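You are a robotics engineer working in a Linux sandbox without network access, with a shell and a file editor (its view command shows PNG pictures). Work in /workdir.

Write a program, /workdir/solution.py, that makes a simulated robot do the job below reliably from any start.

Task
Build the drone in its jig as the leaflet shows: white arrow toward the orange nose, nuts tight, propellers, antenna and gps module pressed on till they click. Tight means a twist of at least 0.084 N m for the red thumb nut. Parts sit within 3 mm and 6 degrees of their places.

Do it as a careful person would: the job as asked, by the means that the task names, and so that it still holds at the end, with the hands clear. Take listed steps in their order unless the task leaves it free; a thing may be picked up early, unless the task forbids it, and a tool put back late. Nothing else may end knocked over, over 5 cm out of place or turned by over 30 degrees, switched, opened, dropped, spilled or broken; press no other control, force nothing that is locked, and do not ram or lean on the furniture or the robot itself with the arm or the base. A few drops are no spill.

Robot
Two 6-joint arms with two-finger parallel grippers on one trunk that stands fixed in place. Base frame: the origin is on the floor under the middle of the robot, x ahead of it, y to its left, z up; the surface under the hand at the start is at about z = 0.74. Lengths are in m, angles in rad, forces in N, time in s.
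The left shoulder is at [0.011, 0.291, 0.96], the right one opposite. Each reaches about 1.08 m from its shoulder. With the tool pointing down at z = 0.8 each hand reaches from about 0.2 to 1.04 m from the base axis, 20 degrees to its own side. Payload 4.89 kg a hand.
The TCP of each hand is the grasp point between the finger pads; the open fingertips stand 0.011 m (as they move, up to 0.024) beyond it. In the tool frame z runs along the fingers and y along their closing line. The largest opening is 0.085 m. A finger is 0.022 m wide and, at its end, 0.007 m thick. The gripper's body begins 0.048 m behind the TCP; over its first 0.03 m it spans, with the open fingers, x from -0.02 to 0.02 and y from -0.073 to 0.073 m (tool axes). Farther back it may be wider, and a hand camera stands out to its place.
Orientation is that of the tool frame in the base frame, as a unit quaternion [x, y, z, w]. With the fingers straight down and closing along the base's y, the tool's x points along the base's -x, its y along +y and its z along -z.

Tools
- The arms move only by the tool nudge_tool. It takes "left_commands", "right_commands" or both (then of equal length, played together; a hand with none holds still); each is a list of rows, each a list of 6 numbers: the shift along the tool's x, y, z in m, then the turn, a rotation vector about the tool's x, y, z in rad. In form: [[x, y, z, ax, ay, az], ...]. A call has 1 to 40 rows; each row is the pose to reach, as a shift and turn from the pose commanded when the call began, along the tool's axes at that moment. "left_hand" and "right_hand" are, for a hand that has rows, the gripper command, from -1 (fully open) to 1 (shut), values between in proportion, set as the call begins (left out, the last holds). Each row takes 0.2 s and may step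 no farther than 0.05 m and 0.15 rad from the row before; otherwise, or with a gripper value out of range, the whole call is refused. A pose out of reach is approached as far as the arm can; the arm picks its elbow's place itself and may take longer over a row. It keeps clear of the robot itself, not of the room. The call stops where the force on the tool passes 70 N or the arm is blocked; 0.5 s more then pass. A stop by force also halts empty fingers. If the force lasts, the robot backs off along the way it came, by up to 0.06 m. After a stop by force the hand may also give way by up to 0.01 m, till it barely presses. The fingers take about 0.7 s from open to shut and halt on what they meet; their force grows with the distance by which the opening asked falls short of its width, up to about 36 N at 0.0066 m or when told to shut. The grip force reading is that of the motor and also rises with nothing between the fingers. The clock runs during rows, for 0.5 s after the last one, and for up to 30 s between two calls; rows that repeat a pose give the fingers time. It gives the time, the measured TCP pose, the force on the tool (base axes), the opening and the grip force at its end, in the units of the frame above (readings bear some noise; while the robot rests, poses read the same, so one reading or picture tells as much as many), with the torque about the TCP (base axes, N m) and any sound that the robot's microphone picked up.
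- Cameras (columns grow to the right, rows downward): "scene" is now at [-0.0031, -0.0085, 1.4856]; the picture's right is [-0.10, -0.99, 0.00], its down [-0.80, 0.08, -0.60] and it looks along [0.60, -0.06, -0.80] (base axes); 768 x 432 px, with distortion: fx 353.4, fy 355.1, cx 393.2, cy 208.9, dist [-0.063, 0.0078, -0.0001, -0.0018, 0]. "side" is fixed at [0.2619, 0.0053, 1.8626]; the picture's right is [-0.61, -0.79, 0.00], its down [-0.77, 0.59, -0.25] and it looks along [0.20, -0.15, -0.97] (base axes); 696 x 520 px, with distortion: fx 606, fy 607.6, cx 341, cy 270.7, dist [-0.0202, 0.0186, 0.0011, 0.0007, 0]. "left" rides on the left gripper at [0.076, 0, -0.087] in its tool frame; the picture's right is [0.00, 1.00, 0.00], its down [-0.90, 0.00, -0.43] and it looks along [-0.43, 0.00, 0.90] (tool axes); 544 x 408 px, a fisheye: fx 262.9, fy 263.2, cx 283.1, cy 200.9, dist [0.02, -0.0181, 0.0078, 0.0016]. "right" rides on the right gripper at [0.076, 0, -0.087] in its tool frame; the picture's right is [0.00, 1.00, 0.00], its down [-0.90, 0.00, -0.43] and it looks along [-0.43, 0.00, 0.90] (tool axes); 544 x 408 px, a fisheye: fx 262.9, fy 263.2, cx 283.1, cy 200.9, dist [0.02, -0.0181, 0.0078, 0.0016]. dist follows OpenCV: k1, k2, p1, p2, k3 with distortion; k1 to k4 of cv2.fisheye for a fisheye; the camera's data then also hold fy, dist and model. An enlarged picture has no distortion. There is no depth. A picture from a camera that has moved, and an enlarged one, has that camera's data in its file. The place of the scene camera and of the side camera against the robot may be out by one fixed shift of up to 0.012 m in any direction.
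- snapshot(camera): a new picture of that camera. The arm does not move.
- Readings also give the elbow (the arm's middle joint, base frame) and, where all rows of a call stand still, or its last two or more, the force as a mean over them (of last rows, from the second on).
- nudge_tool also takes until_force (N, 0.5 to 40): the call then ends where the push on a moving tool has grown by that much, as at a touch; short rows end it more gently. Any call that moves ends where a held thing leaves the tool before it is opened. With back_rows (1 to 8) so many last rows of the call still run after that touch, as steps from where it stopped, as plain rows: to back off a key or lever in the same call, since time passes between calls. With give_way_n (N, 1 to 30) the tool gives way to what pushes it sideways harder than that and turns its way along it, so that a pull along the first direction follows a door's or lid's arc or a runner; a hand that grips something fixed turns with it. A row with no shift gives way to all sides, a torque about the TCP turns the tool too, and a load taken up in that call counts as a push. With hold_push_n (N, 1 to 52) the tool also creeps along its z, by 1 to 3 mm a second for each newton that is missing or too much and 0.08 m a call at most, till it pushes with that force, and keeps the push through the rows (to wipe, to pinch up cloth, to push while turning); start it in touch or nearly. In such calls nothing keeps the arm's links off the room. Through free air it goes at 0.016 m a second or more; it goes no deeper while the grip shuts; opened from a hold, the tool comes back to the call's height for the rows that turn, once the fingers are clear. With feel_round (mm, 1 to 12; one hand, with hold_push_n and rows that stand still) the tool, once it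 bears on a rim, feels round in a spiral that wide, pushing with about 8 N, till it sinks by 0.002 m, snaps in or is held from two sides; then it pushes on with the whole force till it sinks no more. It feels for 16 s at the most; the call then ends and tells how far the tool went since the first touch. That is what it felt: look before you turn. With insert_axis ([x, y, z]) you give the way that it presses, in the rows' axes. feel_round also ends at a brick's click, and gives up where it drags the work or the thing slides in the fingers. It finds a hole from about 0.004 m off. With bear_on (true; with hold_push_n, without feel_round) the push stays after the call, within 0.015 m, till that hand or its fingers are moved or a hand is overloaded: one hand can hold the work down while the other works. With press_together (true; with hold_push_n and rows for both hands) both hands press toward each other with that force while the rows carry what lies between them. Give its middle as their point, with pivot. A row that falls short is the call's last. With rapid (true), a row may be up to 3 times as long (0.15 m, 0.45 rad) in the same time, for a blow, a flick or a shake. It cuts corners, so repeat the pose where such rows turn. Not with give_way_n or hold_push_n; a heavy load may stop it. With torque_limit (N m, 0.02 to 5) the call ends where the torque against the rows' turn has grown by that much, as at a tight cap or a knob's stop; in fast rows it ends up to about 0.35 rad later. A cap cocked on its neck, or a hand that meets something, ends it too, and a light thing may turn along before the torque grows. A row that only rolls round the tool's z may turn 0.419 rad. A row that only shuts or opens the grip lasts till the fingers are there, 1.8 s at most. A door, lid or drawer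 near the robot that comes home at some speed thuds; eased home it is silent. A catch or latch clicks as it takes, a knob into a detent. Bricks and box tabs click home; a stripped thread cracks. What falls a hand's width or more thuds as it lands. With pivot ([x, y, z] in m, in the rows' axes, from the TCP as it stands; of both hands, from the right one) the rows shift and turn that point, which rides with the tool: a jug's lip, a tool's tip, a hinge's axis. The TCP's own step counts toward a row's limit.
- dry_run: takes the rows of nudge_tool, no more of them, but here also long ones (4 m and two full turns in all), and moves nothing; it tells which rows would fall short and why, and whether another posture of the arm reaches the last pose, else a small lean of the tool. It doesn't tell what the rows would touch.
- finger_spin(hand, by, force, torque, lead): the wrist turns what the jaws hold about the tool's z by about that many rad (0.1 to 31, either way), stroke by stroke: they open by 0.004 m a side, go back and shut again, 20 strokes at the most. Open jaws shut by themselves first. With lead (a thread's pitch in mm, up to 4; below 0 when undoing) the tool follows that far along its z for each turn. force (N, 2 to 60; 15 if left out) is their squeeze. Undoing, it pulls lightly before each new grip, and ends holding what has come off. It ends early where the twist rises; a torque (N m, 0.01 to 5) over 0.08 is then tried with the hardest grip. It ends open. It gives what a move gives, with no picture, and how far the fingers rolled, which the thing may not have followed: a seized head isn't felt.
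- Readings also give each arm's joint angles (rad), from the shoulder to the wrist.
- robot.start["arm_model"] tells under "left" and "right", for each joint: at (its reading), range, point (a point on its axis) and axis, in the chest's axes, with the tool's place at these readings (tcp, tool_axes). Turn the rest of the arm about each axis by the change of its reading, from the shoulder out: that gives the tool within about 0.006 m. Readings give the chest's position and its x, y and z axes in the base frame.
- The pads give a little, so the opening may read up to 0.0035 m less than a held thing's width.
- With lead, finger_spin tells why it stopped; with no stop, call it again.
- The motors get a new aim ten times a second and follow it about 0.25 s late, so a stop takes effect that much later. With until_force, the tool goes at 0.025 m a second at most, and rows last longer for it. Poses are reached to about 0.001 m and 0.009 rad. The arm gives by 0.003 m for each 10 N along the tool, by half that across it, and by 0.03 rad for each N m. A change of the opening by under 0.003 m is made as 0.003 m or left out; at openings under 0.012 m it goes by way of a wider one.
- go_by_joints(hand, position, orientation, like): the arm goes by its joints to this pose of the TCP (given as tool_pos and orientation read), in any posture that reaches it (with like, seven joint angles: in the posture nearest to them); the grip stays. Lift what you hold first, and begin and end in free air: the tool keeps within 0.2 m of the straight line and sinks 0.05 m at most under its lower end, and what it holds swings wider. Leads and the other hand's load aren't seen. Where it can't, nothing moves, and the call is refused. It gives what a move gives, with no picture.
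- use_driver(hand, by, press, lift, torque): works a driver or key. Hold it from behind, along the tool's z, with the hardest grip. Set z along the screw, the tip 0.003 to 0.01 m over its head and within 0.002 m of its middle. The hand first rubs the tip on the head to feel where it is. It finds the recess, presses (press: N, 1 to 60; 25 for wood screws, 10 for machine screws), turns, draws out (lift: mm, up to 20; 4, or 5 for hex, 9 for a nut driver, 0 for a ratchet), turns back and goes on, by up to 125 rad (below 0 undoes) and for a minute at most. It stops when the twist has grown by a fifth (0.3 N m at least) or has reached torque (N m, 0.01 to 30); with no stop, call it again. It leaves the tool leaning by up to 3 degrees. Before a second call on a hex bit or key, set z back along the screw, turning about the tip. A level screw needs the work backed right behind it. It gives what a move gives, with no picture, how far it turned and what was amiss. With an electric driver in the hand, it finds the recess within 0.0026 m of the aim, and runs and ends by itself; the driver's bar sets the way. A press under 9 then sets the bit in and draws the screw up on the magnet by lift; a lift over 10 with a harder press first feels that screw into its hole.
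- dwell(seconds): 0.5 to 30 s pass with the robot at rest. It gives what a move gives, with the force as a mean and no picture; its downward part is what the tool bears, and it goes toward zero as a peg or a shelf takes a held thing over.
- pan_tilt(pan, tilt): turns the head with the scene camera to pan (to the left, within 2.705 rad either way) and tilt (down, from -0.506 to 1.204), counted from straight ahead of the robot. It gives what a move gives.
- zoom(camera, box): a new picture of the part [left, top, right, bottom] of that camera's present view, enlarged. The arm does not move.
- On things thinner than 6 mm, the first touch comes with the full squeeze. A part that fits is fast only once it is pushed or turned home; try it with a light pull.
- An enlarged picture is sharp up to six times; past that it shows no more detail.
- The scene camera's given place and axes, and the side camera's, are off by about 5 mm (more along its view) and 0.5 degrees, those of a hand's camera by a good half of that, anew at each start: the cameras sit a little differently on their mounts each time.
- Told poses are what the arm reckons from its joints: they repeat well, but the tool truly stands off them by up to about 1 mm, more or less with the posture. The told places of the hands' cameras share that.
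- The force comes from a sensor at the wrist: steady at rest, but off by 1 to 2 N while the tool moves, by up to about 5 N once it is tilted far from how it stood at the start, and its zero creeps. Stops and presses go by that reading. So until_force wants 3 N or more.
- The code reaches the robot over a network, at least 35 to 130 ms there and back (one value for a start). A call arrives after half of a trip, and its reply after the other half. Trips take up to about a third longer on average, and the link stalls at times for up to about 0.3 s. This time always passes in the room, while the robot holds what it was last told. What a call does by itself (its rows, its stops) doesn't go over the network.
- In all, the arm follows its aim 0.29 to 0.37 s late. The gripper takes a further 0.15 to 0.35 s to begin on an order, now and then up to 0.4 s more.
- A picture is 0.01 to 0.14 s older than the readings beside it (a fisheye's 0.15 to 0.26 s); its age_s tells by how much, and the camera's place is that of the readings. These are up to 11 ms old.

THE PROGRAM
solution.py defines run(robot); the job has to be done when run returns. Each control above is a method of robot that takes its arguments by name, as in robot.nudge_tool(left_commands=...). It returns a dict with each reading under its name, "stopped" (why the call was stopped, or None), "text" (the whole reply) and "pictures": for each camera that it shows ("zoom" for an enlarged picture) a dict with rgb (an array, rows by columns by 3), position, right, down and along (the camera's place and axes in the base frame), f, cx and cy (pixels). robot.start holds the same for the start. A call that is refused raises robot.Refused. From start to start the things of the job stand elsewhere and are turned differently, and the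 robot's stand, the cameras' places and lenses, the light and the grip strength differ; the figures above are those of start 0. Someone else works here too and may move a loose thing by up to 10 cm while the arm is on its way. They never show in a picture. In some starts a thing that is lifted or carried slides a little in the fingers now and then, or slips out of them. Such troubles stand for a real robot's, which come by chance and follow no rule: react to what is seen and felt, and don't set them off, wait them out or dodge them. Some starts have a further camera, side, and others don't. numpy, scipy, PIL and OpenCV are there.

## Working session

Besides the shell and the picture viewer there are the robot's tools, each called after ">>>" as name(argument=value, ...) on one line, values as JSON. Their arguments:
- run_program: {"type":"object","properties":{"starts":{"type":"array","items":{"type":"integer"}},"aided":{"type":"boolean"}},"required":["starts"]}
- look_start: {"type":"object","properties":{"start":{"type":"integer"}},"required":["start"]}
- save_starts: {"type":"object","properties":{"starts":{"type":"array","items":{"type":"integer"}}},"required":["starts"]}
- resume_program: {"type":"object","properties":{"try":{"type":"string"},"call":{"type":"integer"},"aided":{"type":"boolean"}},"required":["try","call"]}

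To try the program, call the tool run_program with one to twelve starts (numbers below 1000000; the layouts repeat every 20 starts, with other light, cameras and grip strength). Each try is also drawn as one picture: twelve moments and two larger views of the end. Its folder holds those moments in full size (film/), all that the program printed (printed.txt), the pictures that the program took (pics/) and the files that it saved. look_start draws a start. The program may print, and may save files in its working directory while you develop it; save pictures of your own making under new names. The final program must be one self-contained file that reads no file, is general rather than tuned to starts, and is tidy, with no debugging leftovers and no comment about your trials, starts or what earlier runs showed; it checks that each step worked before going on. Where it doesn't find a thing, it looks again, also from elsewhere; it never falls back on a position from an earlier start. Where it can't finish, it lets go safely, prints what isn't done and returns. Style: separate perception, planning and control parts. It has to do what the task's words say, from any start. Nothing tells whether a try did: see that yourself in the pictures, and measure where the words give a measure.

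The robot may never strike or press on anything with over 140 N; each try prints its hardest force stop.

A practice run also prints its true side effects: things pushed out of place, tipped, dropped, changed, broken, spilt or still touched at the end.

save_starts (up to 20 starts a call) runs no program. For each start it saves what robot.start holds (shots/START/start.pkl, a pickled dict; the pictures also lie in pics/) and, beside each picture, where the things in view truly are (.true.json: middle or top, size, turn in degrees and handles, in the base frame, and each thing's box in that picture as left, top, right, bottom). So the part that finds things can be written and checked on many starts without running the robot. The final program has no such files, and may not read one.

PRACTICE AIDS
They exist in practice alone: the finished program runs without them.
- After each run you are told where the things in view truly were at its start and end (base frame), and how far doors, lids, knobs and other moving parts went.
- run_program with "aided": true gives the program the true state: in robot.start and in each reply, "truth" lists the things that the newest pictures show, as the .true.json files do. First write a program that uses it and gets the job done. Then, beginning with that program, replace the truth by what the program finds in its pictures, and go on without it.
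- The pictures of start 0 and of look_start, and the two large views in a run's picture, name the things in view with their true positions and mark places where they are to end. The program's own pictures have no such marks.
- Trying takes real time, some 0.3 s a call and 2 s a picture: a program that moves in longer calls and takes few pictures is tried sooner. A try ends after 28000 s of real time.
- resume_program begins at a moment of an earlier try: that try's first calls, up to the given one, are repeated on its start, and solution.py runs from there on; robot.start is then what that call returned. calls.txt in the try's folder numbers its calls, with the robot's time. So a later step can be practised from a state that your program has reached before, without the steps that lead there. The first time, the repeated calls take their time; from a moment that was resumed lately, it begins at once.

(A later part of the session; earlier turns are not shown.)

```bash
cd /workdir; python3 dev/sm.py 022 | cut -c1-900
```

```text
022_start48 aaa^9 [85:gap28.9]na^14 aCE <171:speed controller has moved> EFPT^9 On[293:gap7.4]nnnnGA^9 pyy^9 p The drone is built. cpu 28 real 3281
022_start49 aaaaC[121:gap24.7]EFP[186:gap21.9]T^9 [216:gap29.8]~ <231:tail mount doesn't sit in its place> T^100 T[281:gap34.1]~Onn[358:gap8.9]~n[398:gap8.4]n[440:gap7.1]~GA^9 pyyp^14 p The drone is built. cpu 43 real 3512
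022_start50 aaa <74:motor arm has slipped out of fingers> aa <123:motor arm is caught> a^9 CEFPT[259:gap33.1]~O[285:gap9.5]~n[309:gap8.9]~n[348:gap8.4]~n[391:gap9.3]n[430:gap9.5]~GApyyp The drone is built. cpu 60 real 3642
022_start51 aaanna^9 CEFPT[232:gap32.0]~OnnnnG <401:gps module isn't where it was seen> G^9 Apy[494:gap7.0]y^9 p^9 p[557:gap7.0] The drone is built. cpu 36 real 3230
022_start52 aaa[88:gap2.5]~[97:gap2.8]~[106:gap2.4]~[117:gap2.0] <118:motor arm doesn't go on> aa^9 CEFP[244:gap33.2]~T <260:tail mount has moved> TOn[326:gap8.3]nn[397:gap9.4]~n[440:gap7.6]GA^9 pyyp^9  The drone is built. cpu 33 real 3350
022_start53 aaaEaCEFPTO[239:gap10.2]~n[266:gap8.8]n <296:thumb nut has moved> n[321:gap8.6]~nn[397:gap8.3]~GApypy The drone is built. cpu 30 real 3386
022_start54 aaa^9 EaC^9 [139:gap35.1]EFPT^9 Onn[301:gap7.8]n[343:gap8.2]~n[387:gap8.4]GA^9 p <464:pink propeller has slipped out of fingers> p <492:pink propeller has slipped out of fingers> pyy^9 p The drone is built. cpu 36 real 3306
022_start55 aaan <92:fingers met something on their way to thumb nut> nna^17 CEFPTOnnnnGA^9 pyyp[515:gap7.7]~ The drone is built. cpu 30 real 3114
022_start56 aaaaa^9 CEFPTOn[248:gap8.1]nn[322:gap7.9]~nGAp[443:gap7.9]~ypy The drone is built. cpu 24 real 3215
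022_start57 aaaaCEFPTOnn <256:thumb nut has moved> n[280:gap7.9]~n <313:fingers met something on their way to thumb nut> n[338:gap8.0]~ <365:thumb nut doesn't sit in its place> n <408:thumb nut doesn't sit in its place> n <442:thumb nut has come off its bolt> n[477:gap7.8]~n <532:thumb nut doesn't sit in its place> n <568:thumb nut has come off its bolt> n <615:thumb nut doesn't sit in its place> n <659:thumb nut doesn't sit in its place> nGApyy^9 p The drone is built. cpu 62 real 6717
022_start58 aaaaCEFP[177:gap22.2]TOnnn[313:gap6.8]nGApypy The drone is built. cpu 26 real 3039
022_start59 aaaEaCEFPTOnn[277:gap7.4]nnGApy[454:gap7.7]py The drone is built. cpu 28 real 3133
```

View /workdir/runs/022_start57/film.png

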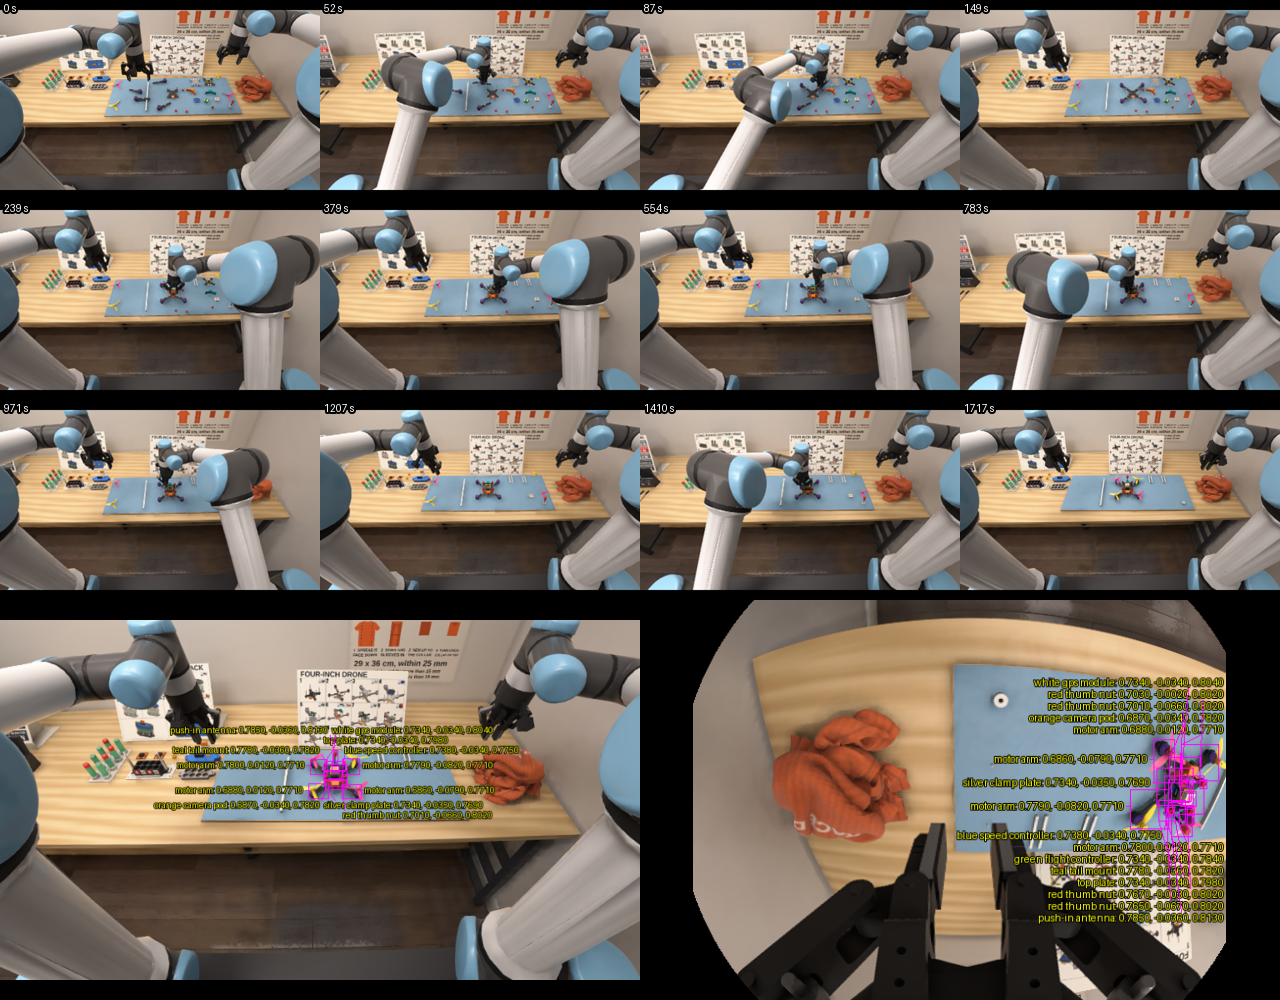

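```bash
cd /workdir; cat dev/lg.sh; dev/lg.sh 022_57 325 410 230 | grep -v "best_fit<locate " | head -110
```

```text
#!/bin/bash
# lg.sh run_start from to [width]
d=/workdir/runs/${1/_/_start}
grep -v "best_fit" $d/log.txt | awk -F'[][]' -v a=$2 -v b=$3 '$2>=a && $2<=b' | sed -e "s/'until_force': //; s/'right_hand': /h/; s/'left_hand': /h/; s/follow<//; s/advance<//" | cut -c1-${4:-200}
[325] t578 l hover r5  -> (615.0,312.3,1049.7 y-179.8 l6.9) F[-0.5, -1.1, -0.3] w85.1 
[326] t580 r hover r7  -> (578.3,-232.3,877.4 y180.0 l0.1) F[1.0, 0.8, 0.5] w84.8 
[328] t582 r travel r5 {h0.548} -> (540.3,-233.6,809.4 y-179.9 l10.8) F[1.0, 1.3, -0.1] w19.3 
[330] t583 r take r3  -> (543.8,-233.5,802.5 y180.0 l0.4) F[1.1, 1.0, 0.1] w19.3 
[331] t585 r take r6 {6} -> (544.4,-232.7,776.9 y-179.9 l0.4) F[1.1, 0.5, 0.0] w19.3 
[332] t586 r set_fingers<take r1 {h1.0} -> (544.4,-232.6,776.9 y-179.9 l0.4) F[1.0, 0.9, -0.1] w12.3 
[333] t588 r pull<lift r5 {12} -> (543.7,-232.8,801.2 y-179.9 l0.4) F[0.4, 1.2, -0.8] w12.3 
[333]    plan right mount at [0.0, 0.0, 2.5] side 180 lean 0 lift 0.0 cost 0.8 item (544.0,-233.3,750.4 y0.0 l0.1)
[334] t592 r travel r16  -> (664.8,-36.3,835.0 y-151.0 l0.1) F[0.4, 0.9, 0.0] w12.3 
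[336]    fit locate_held<line_up thumb nut v[336] (665.3,-36.0,808.6 y29.0 l0.1) s0.76 d(1.17 0.05 0.01 | 0.0 0.1 0.0)
[336]    fit locate_carrier<see_seat base plate v[335] (695.4,-69.6,750.2 y178.8 l0.1) s0.44 d(-0.03 0.44 0.22 | -0.1 -0.0 -0.2)
[336]    fit locate_carrier<see_seat base plate v[335] (695.4,-69.6,750.2 y178.8 l0.1) s0.44 d(-0.04 0.45 0.23 | -0.1 -0.0 -0.2)
[337] t593 r line_up r3  -> (663.4,-37.1,836.2 y-151.0 l0.1) F[0.4, 1.1, 0.0] w12.3 
[338] t595 r lower r8 {4} -> (664.0,-36.9,831.8 y-151.0 l0.1) F[0.5, 0.8, 0.8] w12.3 STOP row 8 (right hand): touch
[338]    lower thumb nut False gap 8.0
[339] t597 r pull<bring r7 {6} -> (663.8,-38.2,836.7 y-151.0 l0.1) F[0.5, 1.5, 0.0] w12.3 
[340] t599 r travel r7  -> (664.0,-36.8,835.6 y-151.0 l0.4) F[0.3, 1.0, -0.1] w12.3 
[342]    fit locate_held<line_up thumb nut v[342] (664.6,-36.3,809.1 y29.0 l0.3) s0.76 d(0.11 -0.08 -0.07 | 0.0 0.1 0.0)
[342]    fit locate_carrier<see_seat base plate v[341] (695.4,-69.5,750.2 y178.8 l0.1) s0.43 d(-0.03 0.37 0.21 | -0.1 -0.1 -0.2)
[342]    fit locate_carrier<see_seat base plate v[341] (695.4,-69.5,750.2 y178.8 l0.1) s0.43 d(-0.04 0.38 0.21 | -0.1 -0.1 -0.2)
[343] t601 r line_up r3  -> (663.7,-36.9,836.5 y-151.1 l0.1) F[0.7, 0.9, -0.2] w12.3 
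[344] t603 r lower r8 {4} -> (663.4,-37.3,830.6 y-151.1 l0.2) F[-0.4, 0.7, -0.3] w12.3 STOP row 8 (right hand): touch
[345] t610 r feel_round<lower r2 {'hold_push_n': 8, 'feel_round': 2.5, 'insert_axis': [-0.0022735570480512893, 0.00392511433498672, 0.999989712154982]} -> (661.6,-39.7,826.9 y-150.9 l0.8) F[0.4, 2.0, 0.5] w12.3 STOP row 2 (right h
[345]    TEXT the right tool went since the first touch: [-0.0015, -0.0019, -0.0001]
[346] t611 r lower r5 {4} -> (661.7,-39.7,826.9 y-150.9 l0.8) F[0.7, 1.4, 0.4] w12.3 STOP row 4 (right hand): touch
[346]    lower thumb nut True gap 3.1
[347] t613 r roll<screw_down r8 {'hold_push_n': 3} -> (662.5,-39.0,826.8 y37.6 l0.7) F[3.0, 4.0, 2.0] w12.3 
[348] t618 r roll<screw_down r18 {h0.506} -> (661.7,-39.8,825.6 y5.2 l0.9) F[0.2, 1.1, 0.0] w21.6 
[349] t623 r roll<screw_down r18 {h0.741} -> (662.0,-39.4,825.2 y37.6 l0.6) F[1.1, 1.3, -0.4] w12.3 
[350] t628 r roll<screw_down r18 {h0.506} -> (661.8,-39.9,825.1 y4.7 l0.9) F[0.0, 0.8, 0.6] w21.3 
[351] t632 r roll<screw_down r18 {h0.741} -> (661.8,-39.4,824.3 y37.7 l0.5) F[0.2, 1.7, 0.3] w12.3 
[352] t637 r roll<screw_down r18 {h0.506} -> (661.7,-39.6,824.2 y4.7 l0.8) F[0.7, 0.8, 0.3] w21.3 
[353] t642 r roll<screw_down r18 {h0.741} -> (661.7,-39.6,823.8 y37.7 l0.7) F[0.0, 1.5, 0.0] w12.3 
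[354] t646 r roll<screw_down r18 {h0.506} -> (661.4,-39.4,823.6 y4.5 l0.7) F[0.5, 1.0, -0.5] w21.3 
[355] t651 r roll<screw_down r18 {h0.741} -> (661.8,-39.5,823.2 y38.2 l0.7) F[0.1, 1.3, 0.1] w12.3 
[356] t655 r roll<screw_down r18 {h0.506} -> (661.8,-39.9,823.2 y4.7 l0.9) F[0.5, 1.2, 0.0] w21.3 
[357] t660 r roll<screw_down r18 {h0.741} -> (662.0,-39.5,822.6 y37.2 l0.7) F[0.3, 1.6, 0.3] w12.3 
[358] t664 r roll<screw_down r18 {h0.506} -> (661.8,-39.8,822.2 y5.2 l0.8) F[0.1, 0.7, -0.1] w21.3 
[359] t669 r roll<screw_down r18 {h0.741} -> (661.8,-39.8,822.0 y37.4 l0.8) F[-0.1, 1.5, 0.3] w12.3 
[360] t672 r roll<screw_down r11 {h0.506} -> (661.8,-40.1,822.1 y-158.4 l0.9) F[0.5, 1.3, 0.2] w21.3 
[361] t688 r spin<screw_down r0 {'by': 12, 'force': 20, 'torque': 0.14, 'lead': 0.7} -> (661.7,-38.8,822.2 y131.2 l0.7) F[0.1, 1.2, -0.2] w20.4 STOP the twist at the wrist rose to the torque asked for
[361]    TEXT fingers rolled: 1.815
[362] t700 r spin<screw_down r0 {'by': 12, 'force': 20, 'torque': 0.14, 'lead': 0.7} -> (661.7,-38.6,822.2 y126.5 l0.6) F[0.3, 0.8, -0.1] w19.6 STOP the twist at the wrist rose to the torque asked for
[362]    TEXT fingers rolled: 0.017
[363] t701 r set_fingers<let_go r1 {h0.351} -> (661.7,-38.6,822.2 y126.5 l0.6) F[0.6, 0.9, -0.2] w27.7 
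[364] t702 r let_go r3  -> (661.6,-38.6,845.4 y126.5 l0.6) F[0.1, 0.7, 0.1] w27.7 
[365]    fit locate_seated<mount thumb nut v[365] (661.4,-38.3,797.6 y28.8 l0.6) s0.83 d(-3.08 0.37 0.23 | -0.4 -0.5 0.0)
[365] MISHAP the thumb nut doesn't sit in its place
[365] PRINT Trying again: the thumb nut doesn't sit in its place.
[366] t704 r set_fingers<let_go r1 {h0.16} -> (661.6,-38.6,845.4 y126.6 l0.6) F[0.3, 1.0, 0.0] w35.6 
[367] t705 r let_go r3  -> (661.2,-38.5,880.6 y126.5 l0.6) F[0.1, 1.8, 0.2] w35.6 
[368] t707 r hover r8 {h-1.0} -> (727.5,-69.0,932.1 y-180.0 l0.2) F[0.6, 1.2, 0.3] w85.1 
[369]    fit locate_carrier<find_drone base plate v[369] (694.3,-71.0,749.5 y-179.8 l0.4) s0.46 d(-0.97 -0.58 -0.51 | 0.1 -0.3 -0.3)
[369]    fit locate_carrier<find_drone base plate v[369] (694.1,-70.9,750.0 y179.3 l0.5) s0.44 d(-0.82 -0.64 -0.01 | 0.0 -0.5 -1.2)
[370] t709 r hover r3 {h-1.0} -> (699.1,-37.2,907.3 y180.0 l0.0) F[0.3, 0.9, 0.1] w85.1 
[372] t710 r hover r3 {h-1.0} -> (654.0,-77.4,897.5 y180.0 l0.0) F[0.8, 1.2, 0.1] w85.1 
[374] t713 r hover r9 {h-1.0} -> (626.3,-318.5,1089.8 y-179.9 l6.5) F[0.7, 1.9, 0.2] w85.1 
[377] t715 r hover r4  -> (616.0,-448.0,1051.5 y-179.8 l7.0) F[0.6, 1.0, 0.4] w85.1 
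[378] t717 l hover r6 {h-1.0} -> (626.5,182.2,1090.3 y-179.8 l6.9) F[-0.8, 0.1, -0.6] w85.1 
[380] === thumb nut left at (661.7,-39.5,796.9 y30.0 l0.3) cost -998.3 cpu 27 real 2198
[381] t720 l hover r7  -> (690.2,-56.7,921.8 y149.9 l0.1) F[-0.4, -0.1, -0.8] w85.1 
[383] t721 l hover r3  -> (684.3,0.2,914.5 y150.0 l0.1) F[-0.7, -1.2, -1.2] w85.1 
[385] t724 l travel r5 {h0.548} -> (662.1,-37.8,848.4 y149.9 l0.7) F[-0.2, -0.4, -1.0] w19.6 
[387] t725 l take r3  -> (660.8,-39.2,846.6 y149.9 l0.3) F[-0.6, -0.3, -0.2] w19.6 
[388] t727 l take r5 {6} -> (661.4,-37.7,825.2 y149.9 l0.3) F[-0.9, -1.2, -0.4] w19.6 
[389] t728 l set_fingers<take r1 {h1.0} -> (661.3,-37.9,825.2 y149.9 l0.3) F[-1.1, -2.0, 0.4] w13.2 
[389]    plan left mount at [0.0, 0.0, 2.5] side 150 lean 0 lift 0.0 cost -999.0 item (661.0,-38.0,797.9 y-0.0 l0.4)
[390] t729 l lower r3 {4} -> (661.3,-37.9,825.2 y149.9 l0.3) F[-0.6, -1.3, 0.3] w13.2 STOP row 3 (left hand): touch
[390]    lower thumb nut True gap 0.9
[391] t731 l roll<screw_down r7 {'hold_push_n': 3} -> (661.4,-38.4,823.3 y-10.1 l0.0) F[-0.5, -4.5, 1.5] w13.2 
[392] t736 l roll<screw_down r18 {h0.506} -> (661.0,-37.8,822.3 y-43.9 l0.3) F[-0.4, -0.7, -0.3] w21.3 
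[393] t741 l roll<screw_down r18 {h0.741} -> (660.9,-38.0,821.6 y-10.7 l0.2) F[0.5, -3.7, -0.5] w13.2 
[394] t745 l roll<screw_down r18 {h0.506} -> (661.4,-37.5,821.6 y-43.4 l0.3) F[-0.5, -0.9, -0.1] w21.3 
[395] t750 l roll<screw_down r18 {h0.741} -> (660.8,-38.0,821.3 y-10.7 l0.3) F[-0.3, -4.0, -0.6] w13.2 
[396] t755 l roll<screw_down r18 {h0.506} -> (661.4,-37.5,820.8 y-43.5 l0.1) F[-0.7, -0.7, -1.0] w20.7 
[397] t760 l roll<screw_down r18 {h0.741} -> (661.6,-37.9,820.6 y-10.9 l0.0) F[2.4, -4.3, -0.8] w13.2 
[398] t764 l roll<screw_down r18 {h0.506} -> (661.2,-37.4,820.5 y-43.2 l0.2) F[0.0, -1.1, -0.1] w20.7 
[399] t769 l roll<screw_down r18 {h0.741} -> (661.2,-38.0,820.8 y-10.9 l0.0) F[1.4, -2.5, 1.7] w13.2 
[400] t774 l roll<screw_down r18 {h0.506} -> (661.1,-37.4,819.3 y-43.3 l0.1) F[-0.7, -1.8, -0.5] w20.7 
[401] t778 l roll<screw_down r18 {h0.741} -> (661.9,-38.3,820.7 y-11.0 l0.2) F[1.5, -3.4, 4.3] w13.2 
[402] t783 l roll<screw_down r18 {h0.506} -> (661.4,-37.2,819.0 y-43.1 l0.1) F[-0.6, -1.1, -0.5] w20.7 
[403] t788 l roll<screw_down r18 {h0.741} -> (661.9,-38.4,820.9 y-10.6 l0.3) F[0.1, -3.0, 3.8] w13.2 
[404] t792 l roll<screw_down r11 {h0.506} -> (660.6,-37.7,818.3 y153.2 l0.3) F[-1.4, -1.7, -1.4] w21.3 
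[405] t804 l spin<screw_down r0 {'by': 12, 'force': 20, 'torque': 0.14, 'lead': 0.7} -> (662.3,-38.0,820.9 y141.7 l0.3) F[-0.3, -0.5, -1.1] w20.4 STOP the twist at the wrist rose to the torque asked for
[405]    TEXT fingers rolled: 0.175
[406] t805 l set_fingers<let_go r1 {h0.332} -> (662.3,-38.0,820.9 y141.7 l0.3) F[-0.1, -0.6, -1.3] w28.3 
[407] t806 l let_go r3  -> (662.0,-38.2,844.1 y141.7 l0.3) F[-0.7, -0.8, -1.2] w28.3 
[408]    fit locate_seated<mount thumb nut v[408] (662.0,-37.2,796.4 y-0.0 l1.2) s0.87 d(0.77 2.79 -0.61 | -1.2 0.1 -0.0)
[408] MISHAP the thumb nut doesn't sit in its place
[408] PRINT Trying again: the thumb nut doesn't sit in its place.
[409] t807 l set_fingers<let_go r1 {h0.146} -> (662.1,-38.2,844.1 y141.7 l0.3) F[-0.6, -0.9, -0.7] w36.4 
[410] t809 l let_go r3  -> (662.2,-38.0,879.5 y141.7 l0.3) F[0.1, -1.8, -0.2] w36.4 
```

```bash
cd /workdir; dev/lg.sh 022_57 425 665 230 | grep -v -E "hover|let_go|PRINT" | awk '!/roll<screw/ || NR%3==0' | cut -c1-200 | head -120
```

```text
[429] t833 l travel r5 {h0.548} -> (662.2,-36.2,846.5 y149.9 l0.9) F[-0.1, -0.7, -0.3] w19.6 
[431] t834 l take r3  -> (661.9,-37.3,846.4 y149.9 l0.3) F[-0.6, -0.7, -0.9] w19.6 
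[432] t836 l take r5 {6} -> (661.8,-36.4,823.5 y149.9 l0.3) F[-0.9, -0.3, -0.3] w19.6 
[433] t837 l set_fingers<take r1 {h1.0} -> (661.2,-37.4,823.8 y149.9 l0.3) F[-1.6, -3.1, -0.4] w12.9 
[433]    plan left mount at [0.0, 0.0, 2.5] side 180 lean 0 lift 0.0 cost -999.0 item (661.4,-36.9,796.9 y-30.0 l0.5)
[434] t838 l lower r3 {4} -> (661.2,-37.4,823.8 y149.7 l0.3) F[-1.3, -2.8, 3.1] w12.9 
[435] t839 l lower r1  -> (661.2,-37.4,823.8 y149.9 l0.3) F[-0.4, -3.5, -0.7] w12.9 
[435]    lower thumb nut True gap -0.1
[436] t841 l roll<screw_down r7 {'hold_push_n': 3} -> (661.9,-37.8,821.3 y-10.0 l0.3) F[1.2, -6.4, 2.1] w13.2 
[439] t856 l roll<screw_down r18 {h0.506} -> (661.7,-36.0,818.8 y-43.4 l0.5) F[-0.4, -0.8, -0.5] w20.7 
[442] t870 l roll<screw_down r18 {h0.741} -> (659.0,-35.5,818.8 y-10.1 l0.8) F[-7.8, 3.1, 4.1] w10.9 
[442] MISHAP the thumb nut has come off its bolt
[450]    fit locate_carrier<find_drone base plate v[450] (710.4,-54.3,750.1 y178.5 l0.4) s0.44 d(-0.50 -0.16 0.10 | -0.2 -0.3 0.0)
[450]    fit locate_carrier<find_drone base plate v[450] (710.2,-54.8,749.9 y179.9 l0.4) s0.48 d(-0.30 0.27 -0.11 | 0.2 -0.4 1.4)
[461] === thumb nut right at (742.2,-131.6,748.5 y-30.0 l1.2) cost 3.4 cpu 37 real 3034
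[467] t902 r travel r6 {h0.548} -> (742.5,-130.8,799.4 y-134.8 l0.6) F[0.4, 1.4, 0.6] w18.8 
[469] t903 r take r3  -> (741.7,-131.7,799.6 y-134.8 l0.6) F[0.6, 1.3, 0.4] w18.8 
[470] t905 r take r5 {6} -> (742.4,-131.0,777.1 y-134.8 l0.6) F[0.2, 1.3, 0.7] w18.8 
[471] t906 r set_fingers<take r1 {h1.0} -> (742.5,-131.0,777.0 y-134.8 l0.6) F[0.4, 1.3, 0.7] w13.7 
[472] t908 r pull<lift r5 {12} -> (742.3,-130.9,801.4 y-134.8 l0.6) F[0.4, 1.3, -0.3] w13.7 
[472]    plan right mount at [0.0, 0.0, 2.5] side -105 lean 0 lift 0.0 cost 1.2 item (741.9,-131.6,750.3 y-30.0 l0.4)
[473] t911 r travel r12  -> (743.0,-24.0,836.7 y-166.3 l0.5) F[0.9, 1.4, 0.4] w13.7 
[475]    fit locate_held<line_up thumb nut v[475] (742.8,-23.6,809.9 y-61.3 l0.5) s0.76 d(-0.10 0.43 -0.01 | 0.0 0.0 0.0)
[475]    fit locate_carrier<see_seat base plate v[474] (710.6,-54.6,750.2 y178.5 l0.3) s0.50 d(-0.72 0.12 0.25 | 0.0 -0.3 0.1)
[475]    fit locate_carrier<see_seat base plate v[474] (710.6,-54.6,750.2 y178.5 l0.3) s0.49 d(-0.74 0.11 0.24 | 0.0 -0.3 0.1)
[476] t912 r line_up r3  -> (744.2,-23.5,835.9 y-166.8 l0.6) F[0.3, 1.3, 0.4] w13.7 
[477] t914 r lower r8 {4} -> (744.3,-23.5,831.6 y-166.8 l0.6) F[-0.3, 1.0, 1.0] w13.7 STOP row 7 (right hand): touch
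[477]    lower thumb nut False gap 7.8
[478] t916 r pull<bring r7 {6} -> (744.1,-23.6,836.9 y-166.8 l0.6) F[0.3, 1.4, 0.8] w13.7 
[479] t918 r travel r7  -> (742.5,-23.7,836.5 y-166.3 l0.1) F[0.6, 1.5, 0.7] w13.7 
[481]    fit locate_held<line_up thumb nut v[481] (742.3,-23.9,809.7 y-61.3 l0.1) s0.73 d(0.25 -0.22 -0.06 | 0.0 0.0 0.0)
[481]    fit locate_carrier<see_seat base plate v[480] (710.7,-54.7,750.1 y178.5 l0.3) s0.54 d(-0.81 0.21 0.07 | 0.0 -0.3 0.1)
[481]    fit locate_carrier<see_seat base plate v[480] (710.7,-54.7,750.0 y178.5 l0.3) s0.54 d(-0.83 0.22 0.04 | 0.0 -0.3 0.1)
[482] t920 r line_up r3  -> (744.4,-23.6,835.9 y-166.8 l0.4) F[0.8, 1.7, 0.1] w13.7 
[483] t921 r lower r8 {4} -> (744.7,-23.5,831.9 y-166.8 l0.4) F[0.8, 1.2, 1.4] w13.7 STOP row 6 (right hand): touch
[484] t931 r feel_round<lower r2 {'hold_push_n': 8, 'feel_round': 2.5, 'insert_axis': [-0.00022467374922257715, -0.001539704353748762, 0.9999987894153674]} -> (742.0,-22.0,827.1 y-167.0 l0.7) F[0.5, 1
[484]    TEXT the right tool went since the first touch: [-0.0027, 0.0015, -0.0047]
[485] t932 r lower r5 {4} -> (742.0,-22.0,827.1 y-167.0 l0.7) F[0.3, 1.0, 1.2] w13.2 STOP row 4 (right hand): touch
[485]    lower thumb nut True gap 3.4
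[487] t939 r roll<screw_down r18 {h0.506} -> (742.1,-22.1,825.8 y4.2 l0.7) F[0.5, 1.1, 0.3] w21.3 
[490] t953 r roll<screw_down r18 {h0.741} -> (742.3,-21.9,825.0 y36.8 l0.8) F[0.4, 1.3, -0.1] w12.3 
[493] t967 r roll<screw_down r18 {h0.506} -> (742.2,-22.1,824.2 y4.4 l0.5) F[0.5, 1.4, 0.2] w21.3 
[496] t981 r roll<screw_down r18 {h0.741} -> (742.1,-22.2,823.2 y36.8 l0.9) F[-0.1, 1.8, 0.4] w12.3 
[499] t993 r roll<screw_down r11 {h0.506} -> (742.3,-22.2,822.2 y-159.1 l0.7) F[0.7, 1.2, 0.6] w21.3 
[500] t1018 r spin<screw_down r0 {'by': 12, 'force': 20, 'torque': 0.14, 'lead': 0.7} -> (741.8,-22.1,822.1 y-140.6 l0.5) F[0.2, 1.2, 0.7] w20.4 STOP the twist at the wrist rose to the torque asked fo
[500]    TEXT fingers rolled: 2.653
[501] t1031 r spin<screw_down r0 {'by': 12, 'force': 20, 'torque': 0.14, 'lead': 0.7} -> (741.9,-22.2,822.1 y-145.6 l0.4) F[0.9, 1.4, 0.5] w19.6 STOP the twist at the wrist rose to the torque asked fo
[501]    TEXT fingers rolled: 0.017
[504]    fit locate_seated<mount thumb nut v[504] (741.8,-22.3,796.7 y-61.5 l0.6) s0.91 d(-2.12 -0.87 -0.15 | 0.8 -0.5 0.0)
[504] === thumb nut right at (688.1,16.4,750.0 y0.0 l0.0) cost 1.0 cpu 38 real 3520
[509] t1038 r travel r5 {h0.548} -> (676.9,-23.7,846.4 y-149.7 l0.5) F[0.2, 1.8, 0.9] w19.6 
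[511] t1040 r take r3  -> (677.9,-23.7,846.4 y-150.2 l0.5) F[0.6, 1.7, 0.5] w19.6 
[512] t1042 r take r5 {6} -> (676.9,-23.0,824.0 y-150.2 l0.5) F[0.5, 1.3, 0.6] w19.6 
[513] t1043 r set_fingers<take r1 {h1.0} -> (677.1,-23.1,824.1 y-150.2 l0.4) F[0.9, 1.0, 1.2] w13.2 
[513]    plan right mount at [0.0, 0.0, 2.5] side -150 lean 0 lift 0.0 cost -999.1 item (677.2,-23.4,797.0 y-0.0 l0.2)
[514] t1044 r lower r3 {4} -> (677.1,-23.1,824.1 y-150.2 l0.3) F[0.1, 0.9, 1.4] w13.2 STOP row 3 (right hand): touch
[514]    lower thumb nut True gap -0.0
[516] t1051 r roll<screw_down r18 {h0.506} -> (677.6,-22.8,822.3 y5.5 l0.3) F[0.3, 1.8, 0.6] w21.3 
[519] t1065 r roll<screw_down r18 {h0.741} -> (677.6,-22.9,821.5 y38.9 l0.0) F[0.1, 1.6, 3.7] w13.2 
[522] t1079 r roll<screw_down r18 {h0.506} -> (676.9,-22.9,821.2 y6.0 l0.1) F[-0.2, 0.6, 3.3] w20.7 
[525] t1094 r roll<screw_down r18 {h0.741} -> (677.6,-23.1,821.5 y38.7 l0.1) F[2.5, 1.2, 5.7] w12.3 
[528] t1104 r roll<screw_down r6 {h0.506} -> (678.9,-18.6,821.5 y-20.5 l0.9) F[0.0, 1.6, 1.4] w20.4 
[529] t1118 r spin<screw_down r0 {'by': 12, 'force': 20, 'torque': 0.14, 'lead': 0.7} -> (679.7,-17.3,822.0 y-49.5 l0.6) F[0.0, 1.3, 0.5] w20.4 STOP the twist at the wrist rose to the torque asked for
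[529]    TEXT fingers rolled: 0.367
[532]    fit locate_seated<mount thumb nut v[532] (681.5,-19.4,797.2 y0.0 l1.2) s0.96 d(2.56 2.48 0.16 | -1.2 -0.0 0.0)
[532] MISHAP the thumb nut doesn't sit in its place
[536]    fit locate_carrier<find_drone base plate v[536] (713.2,-51.6,750.0 y-179.6 l0.3) s0.47 d(-0.71 0.11 0.05 | 0.1 -0.3 0.5)
[536]    fit locate_carrier<find_drone base plate v[536] (713.2,-51.5,750.0 y-179.6 l0.3) s0.46 d(-0.74 0.09 -0.01 | 0.1 -0.3 0.5)
[547] === thumb nut left at (681.4,-20.3,796.4 y-15.0 l0.2) cost -998.3 cpu 43 real 4044
[552] t1143 l travel r5 {h0.548} -> (681.6,-19.3,846.6 y150.1 l0.3) F[-0.6, -0.5, -0.5] w19.6 
[554] t1145 l take r3  -> (681.4,-18.0,846.7 y150.1 l0.3) F[-0.8, -0.9, -0.6] w19.6 
[555] t1146 l take r5 {6} -> (679.7,-18.1,823.3 y150.1 l0.3) F[0.0, -0.5, -0.4] w19.6 
[556] t1148 l set_fingers<take r1 {h1.0} -> (680.7,-18.6,823.9 y150.1 l0.3) F[-0.9, -1.7, 0.2] w13.2 
[556]    plan left mount at [0.0, 0.0, 2.5] side 150 lean 0 lift 0.0 cost -999.0 item (680.7,-18.5,797.5 y0.0 l0.4)
[557] t1149 l lower r3 {4} -> (680.8,-18.5,823.9 y150.1 l0.3) F[-0.4, -0.8, 0.1] w13.2 STOP row 3 (left hand): touch
[557]    lower thumb nut True gap 0.5
[558] t1151 l roll<screw_down r7 {'hold_push_n': 3} -> (680.1,-18.9,821.5 y-8.3 l0.5) F[-1.5, -2.4, 1.3] w12.9 
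[561] t1165 l roll<screw_down r18 {h0.506} -> (680.2,-18.1,819.7 y-41.5 l0.3) F[0.0, -0.1, -0.9] w21.3 
[564] t1178 l roll<screw_down r18 {h0.741} -> (681.0,-19.2,820.5 y-8.7 l0.5) F[0.5, -1.6, 3.1] w12.3 
[567] t1193 l roll<screw_down r18 {h0.506} -> (684.0,-22.6,821.6 y-42.1 l0.9) F[10.0, -14.3, 2.5] w21.6 
[568] MISHAP the thumb nut has come off its bolt
[576]    fit locate_carrier<find_drone base plate v[576] (730.0,-39.9,750.2 y178.4 l0.3) s0.44 d(-0.52 -0.19 0.21 | -0.1 -0.3 -0.0)
[576]    fit locate_carrier<find_drone base plate v[576] (729.8,-40.4,750.0 y179.7 l0.4) s0.46 d(-0.38 0.26 0.01 | 0.2 -0.4 1.3)
[587] === thumb nut left at (698.2,-7.6,797.2 y-0.0 l0.4) cost -998.3 cpu 48 real 4514
[592] t1230 l travel r5 {h0.548} -> (698.7,-5.3,846.9 y149.7 l0.5) F[-0.2, -0.6, -0.7] w19.6 
[594] t1232 l take r3  -> (698.7,-5.3,847.0 y149.7 l0.5) F[-0.3, -0.7, -0.6] w19.6 
[595] t1234 l take r5 {6} -> (698.2,-6.3,823.6 y149.7 l0.5) F[-0.9, -0.8, -0.3] w19.6 
[596] t1235 l set_fingers<take r1 {h1.0} -> (698.1,-6.5,823.7 y149.7 l0.5) F[-0.6, -2.0, -0.3] w13.2 
[596]    plan left mount at [0.0, 0.0, 2.5] side 150 lean 0 lift 0.0 cost -998.9 item (697.9,-5.7,797.4 y-0.0 l0.4)
[597] t1236 l lower r3 {4} -> (698.1,-6.4,823.7 y149.8 l0.3) F[-0.1, -1.2, -0.5] w13.2 STOP row 3 (left hand): touch
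[597]    lower thumb nut True gap 0.4
[600] t1248 l roll<screw_down r18 {h0.741} -> (698.1,-6.3,820.7 y-7.0 l0.3) F[0.6, -0.5, 1.6] w12.9 
[603] t1261 l roll<screw_down r18 {h0.506} -> (697.6,-5.3,818.5 y-40.2 l0.3) F[-0.6, -1.1, -0.6] w21.6 
[606] t1276 l roll<screw_down r18 {h0.741} -> (698.6,-5.9,820.6 y-7.3 l0.4) F[0.1, 0.0, 4.9] w12.3 
[609] t1290 l roll<screw_down r18 {h0.506} -> (699.0,-6.6,820.3 y-40.5 l0.1) F[2.3, -2.5, 5.6] w20.7 
[612] t1318 l spin<screw_down r0 {'by': 12, 'force': 20, 'torque': 0.14, 'lead': 0.7} -> (698.2,-4.3,817.4 y137.4 l0.4) F[-0.6, 0.0, -0.4] w30.8 STOP the twist at the wrist rose to the torque asked fo
[612]    TEXT fingers rolled: 0.262
[615]    fit locate_seated<mount thumb nut v[615] (699.3,-4.5,795.9 y-0.0 l1.3) s0.89 d(0.83 2.92 -1.10 | -1.3 0.2 -0.0)
[615] MISHAP the thumb nut doesn't sit in its place
[620]    fit locate_carrier<find_drone base plate v[620] (731.5,-37.0,750.1 y-179.3 l0.4) s0.52 d(-0.47 -0.07 0.13 | 0.2 -0.4 0.8)
[620]    fit locate_carrier<find_drone base plate v[620] (731.5,-36.9,750.1 y-179.2 l0.4) s0.52 d(-0.48 -0.08 0.12 | 0.2 -0.4 0.9)
[631] === thumb nut left at (698.9,-5.2,797.0 y15.0 l0.3) cost -998.3 cpu 52 real 5232
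[636] t1346 l travel r5 {h0.548} -> (699.3,-3.2,847.2 y165.3 l0.8) F[-0.2, 0.1, -0.3] w19.6 
[638] t1347 l take r3  -> (699.1,-3.8,846.3 y164.8 l0.1) F[-1.0, -1.1, -0.5] w19.6 
[639] t1349 l take r5 {6} -> (699.2,-3.7,824.6 y164.8 l0.2) F[-1.2, -0.7, -0.2] w19.6 
[640] t1350 l set_fingers<take r1 {h1.0} -> (699.2,-4.1,824.7 y164.8 l0.2) F[-0.4, -2.7, -0.2] w12.3 
[640]    plan left mount at [0.0, 0.0, 2.5] side 180 lean 0 lift 0.0 cost 1.1 item (698.5,-4.2,797.6 y-15.0 l0.5)
[641] t1351 l lower r3 {4} -> (699.2,-4.1,824.7 y164.8 l0.2) F[-0.4, -1.4, -0.3] w12.3 STOP row 3 (left hand): touch
[641]    lower thumb nut True gap 0.6
[643] t1358 l roll<screw_down r18 {h0.506} -> (698.6,-4.1,821.4 y-39.8 l0.3) F[-0.2, -0.2, -0.1] w20.7 
[646] t1372 l roll<screw_down r18 {h0.741} -> (699.1,-4.0,820.7 y-7.0 l0.4) F[-0.3, -0.7, 2.3] w12.9 
[649] t1386 l roll<screw_down r18 {h0.506} -> (698.4,-3.3,819.2 y-39.6 l0.1) F[-0.3, 0.0, -0.7] w20.7 
[652] t1400 l roll<screw_down r18 {h0.741} -> (699.6,-3.7,820.6 y-6.9 l0.3) F[2.1, -0.4, 3.5] w13.2 
[655] t1414 l roll<screw_down r11 {h0.506} -> (698.8,-4.0,817.3 y156.2 l0.3) F[-1.1, -1.4, -1.6] w21.3 
[656] t1426 l spin<screw_down r0 {'by': 12, 'force': 20, 'torque': 0.14, 'lead': 0.7} -> (700.0,-2.6,817.9 y134.8 l0.2) F[-0.4, -0.6, -0.6] w30.8 STOP the twist at the wrist rose to the torque asked f
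[656]    TEXT fingers rolled: 0.175
[659]    fit locate_seated<mount thumb nut v[659] (700.3,-2.9,796.1 y-15.0 l1.2) s0.90 d(0.27 2.84 -0.86 | -1.2 -0.1 -0.0)
[659] MISHAP the thumb nut doesn't sit in its place
[664]    fit locate_carrier<find_drone base plate v[664] (732.4,-35.8,749.8 y179.5 l0.3) s0.49 d(-0.86 -1.10 -0.19 | 0.1 -0.3 -1.2)
[664]    fit locate_carrier<find_drone base plate v[664] (732.4,-35.8,749.9 y179.5 l0.3) s0.50 d(-0.85 -1.10 -0.13 | 0.1 -0.3 -1.2)
```

```bash
cd /workdir/dev; cat fv.py | head -60; K=0.6 C=4 python3 fv.py 022_57 335 336 341 342 365 369 408 386
```

```text
# python3 fv.py run n [n ...]   draws the fits made at these call numbers (n:k = only the k-th fit), or the plain view
from lib import *
import glob,os
SH={s.name:s for s in [FRAME]+PARTS}
def loadall(p):
    out=[]
    if not os.path.exists(p): return out
    with open(p,'rb') as f:
        while True:
            try: out.append(pickle.load(f))
            except EOFError: return out
def rundir(r): return sorted(glob.glob(f'/workdir/runs/{r}*'))[0] if '_' not in r else '/workdir/runs/'+r.replace('_','_start') if 'start' not in r else '/workdir/runs/'+r
class Run:
    def __init__(s,r):
        s.d=rundir(r); s.raw={e[0]:e for e in loadall(s.d+'/views.pkl')}; s.fits=loadall(s.d+'/fits.pkl')
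        for f in s.fits: f['others']=[(p,SH[n].solids) for p,n in f['others']]
    def view(s,n):
        n=min(s.raw,key=lambda k:abs(k-n-0.1)); _,p,j,m,t,o,b=s.raw[n]; return View({**p,'rgb':cv2.imdecode(j,1)},m,t,o,b)
if __name__=='__main__':
    ims=[]; k=float(os.environ.get('K',1)); cols=int(os.environ.get('C',3))
    for a in sys.argv[1:]:
        if '_' in a or (len(a)==3 and a[0]=='0') or a[0]=='r': R=Run(a.lstrip('r')); continue
        plain=a.endswith('p'); a=a.rstrip('p')
        n=int(a.split(':')[0]); fs=[f for f in R.fits if f['n']==n]
        if ':' in a: fs=[fs[int(a.split(':')[1])]]
        best={}
        for f in fs:
            if f['shape'] not in best or f['support']>best[f['shape']]['support']: best[f['shape']]=f
        v=R.view(n); im=cv2.resize(v.rgb[...,::-1],None,fx=k,fy=k,interpolation=cv2.INTER_CUBIC).copy()
        if not plain:
            for f in best.values(): draw(v,SH[f['shape']],f['pose'],f['others'],im,k)
        cv2.putText(im,f"{os.path.basename(R.d)} {n} "+' '.join(f"{f['support']:.2f}" for f in best.values()),(25,14),0,0.45,(255,255,0),1)
        ims.append(im)
    mont(ims,'/tmp/a.png',min(cols,len(ims)),label=False)
```

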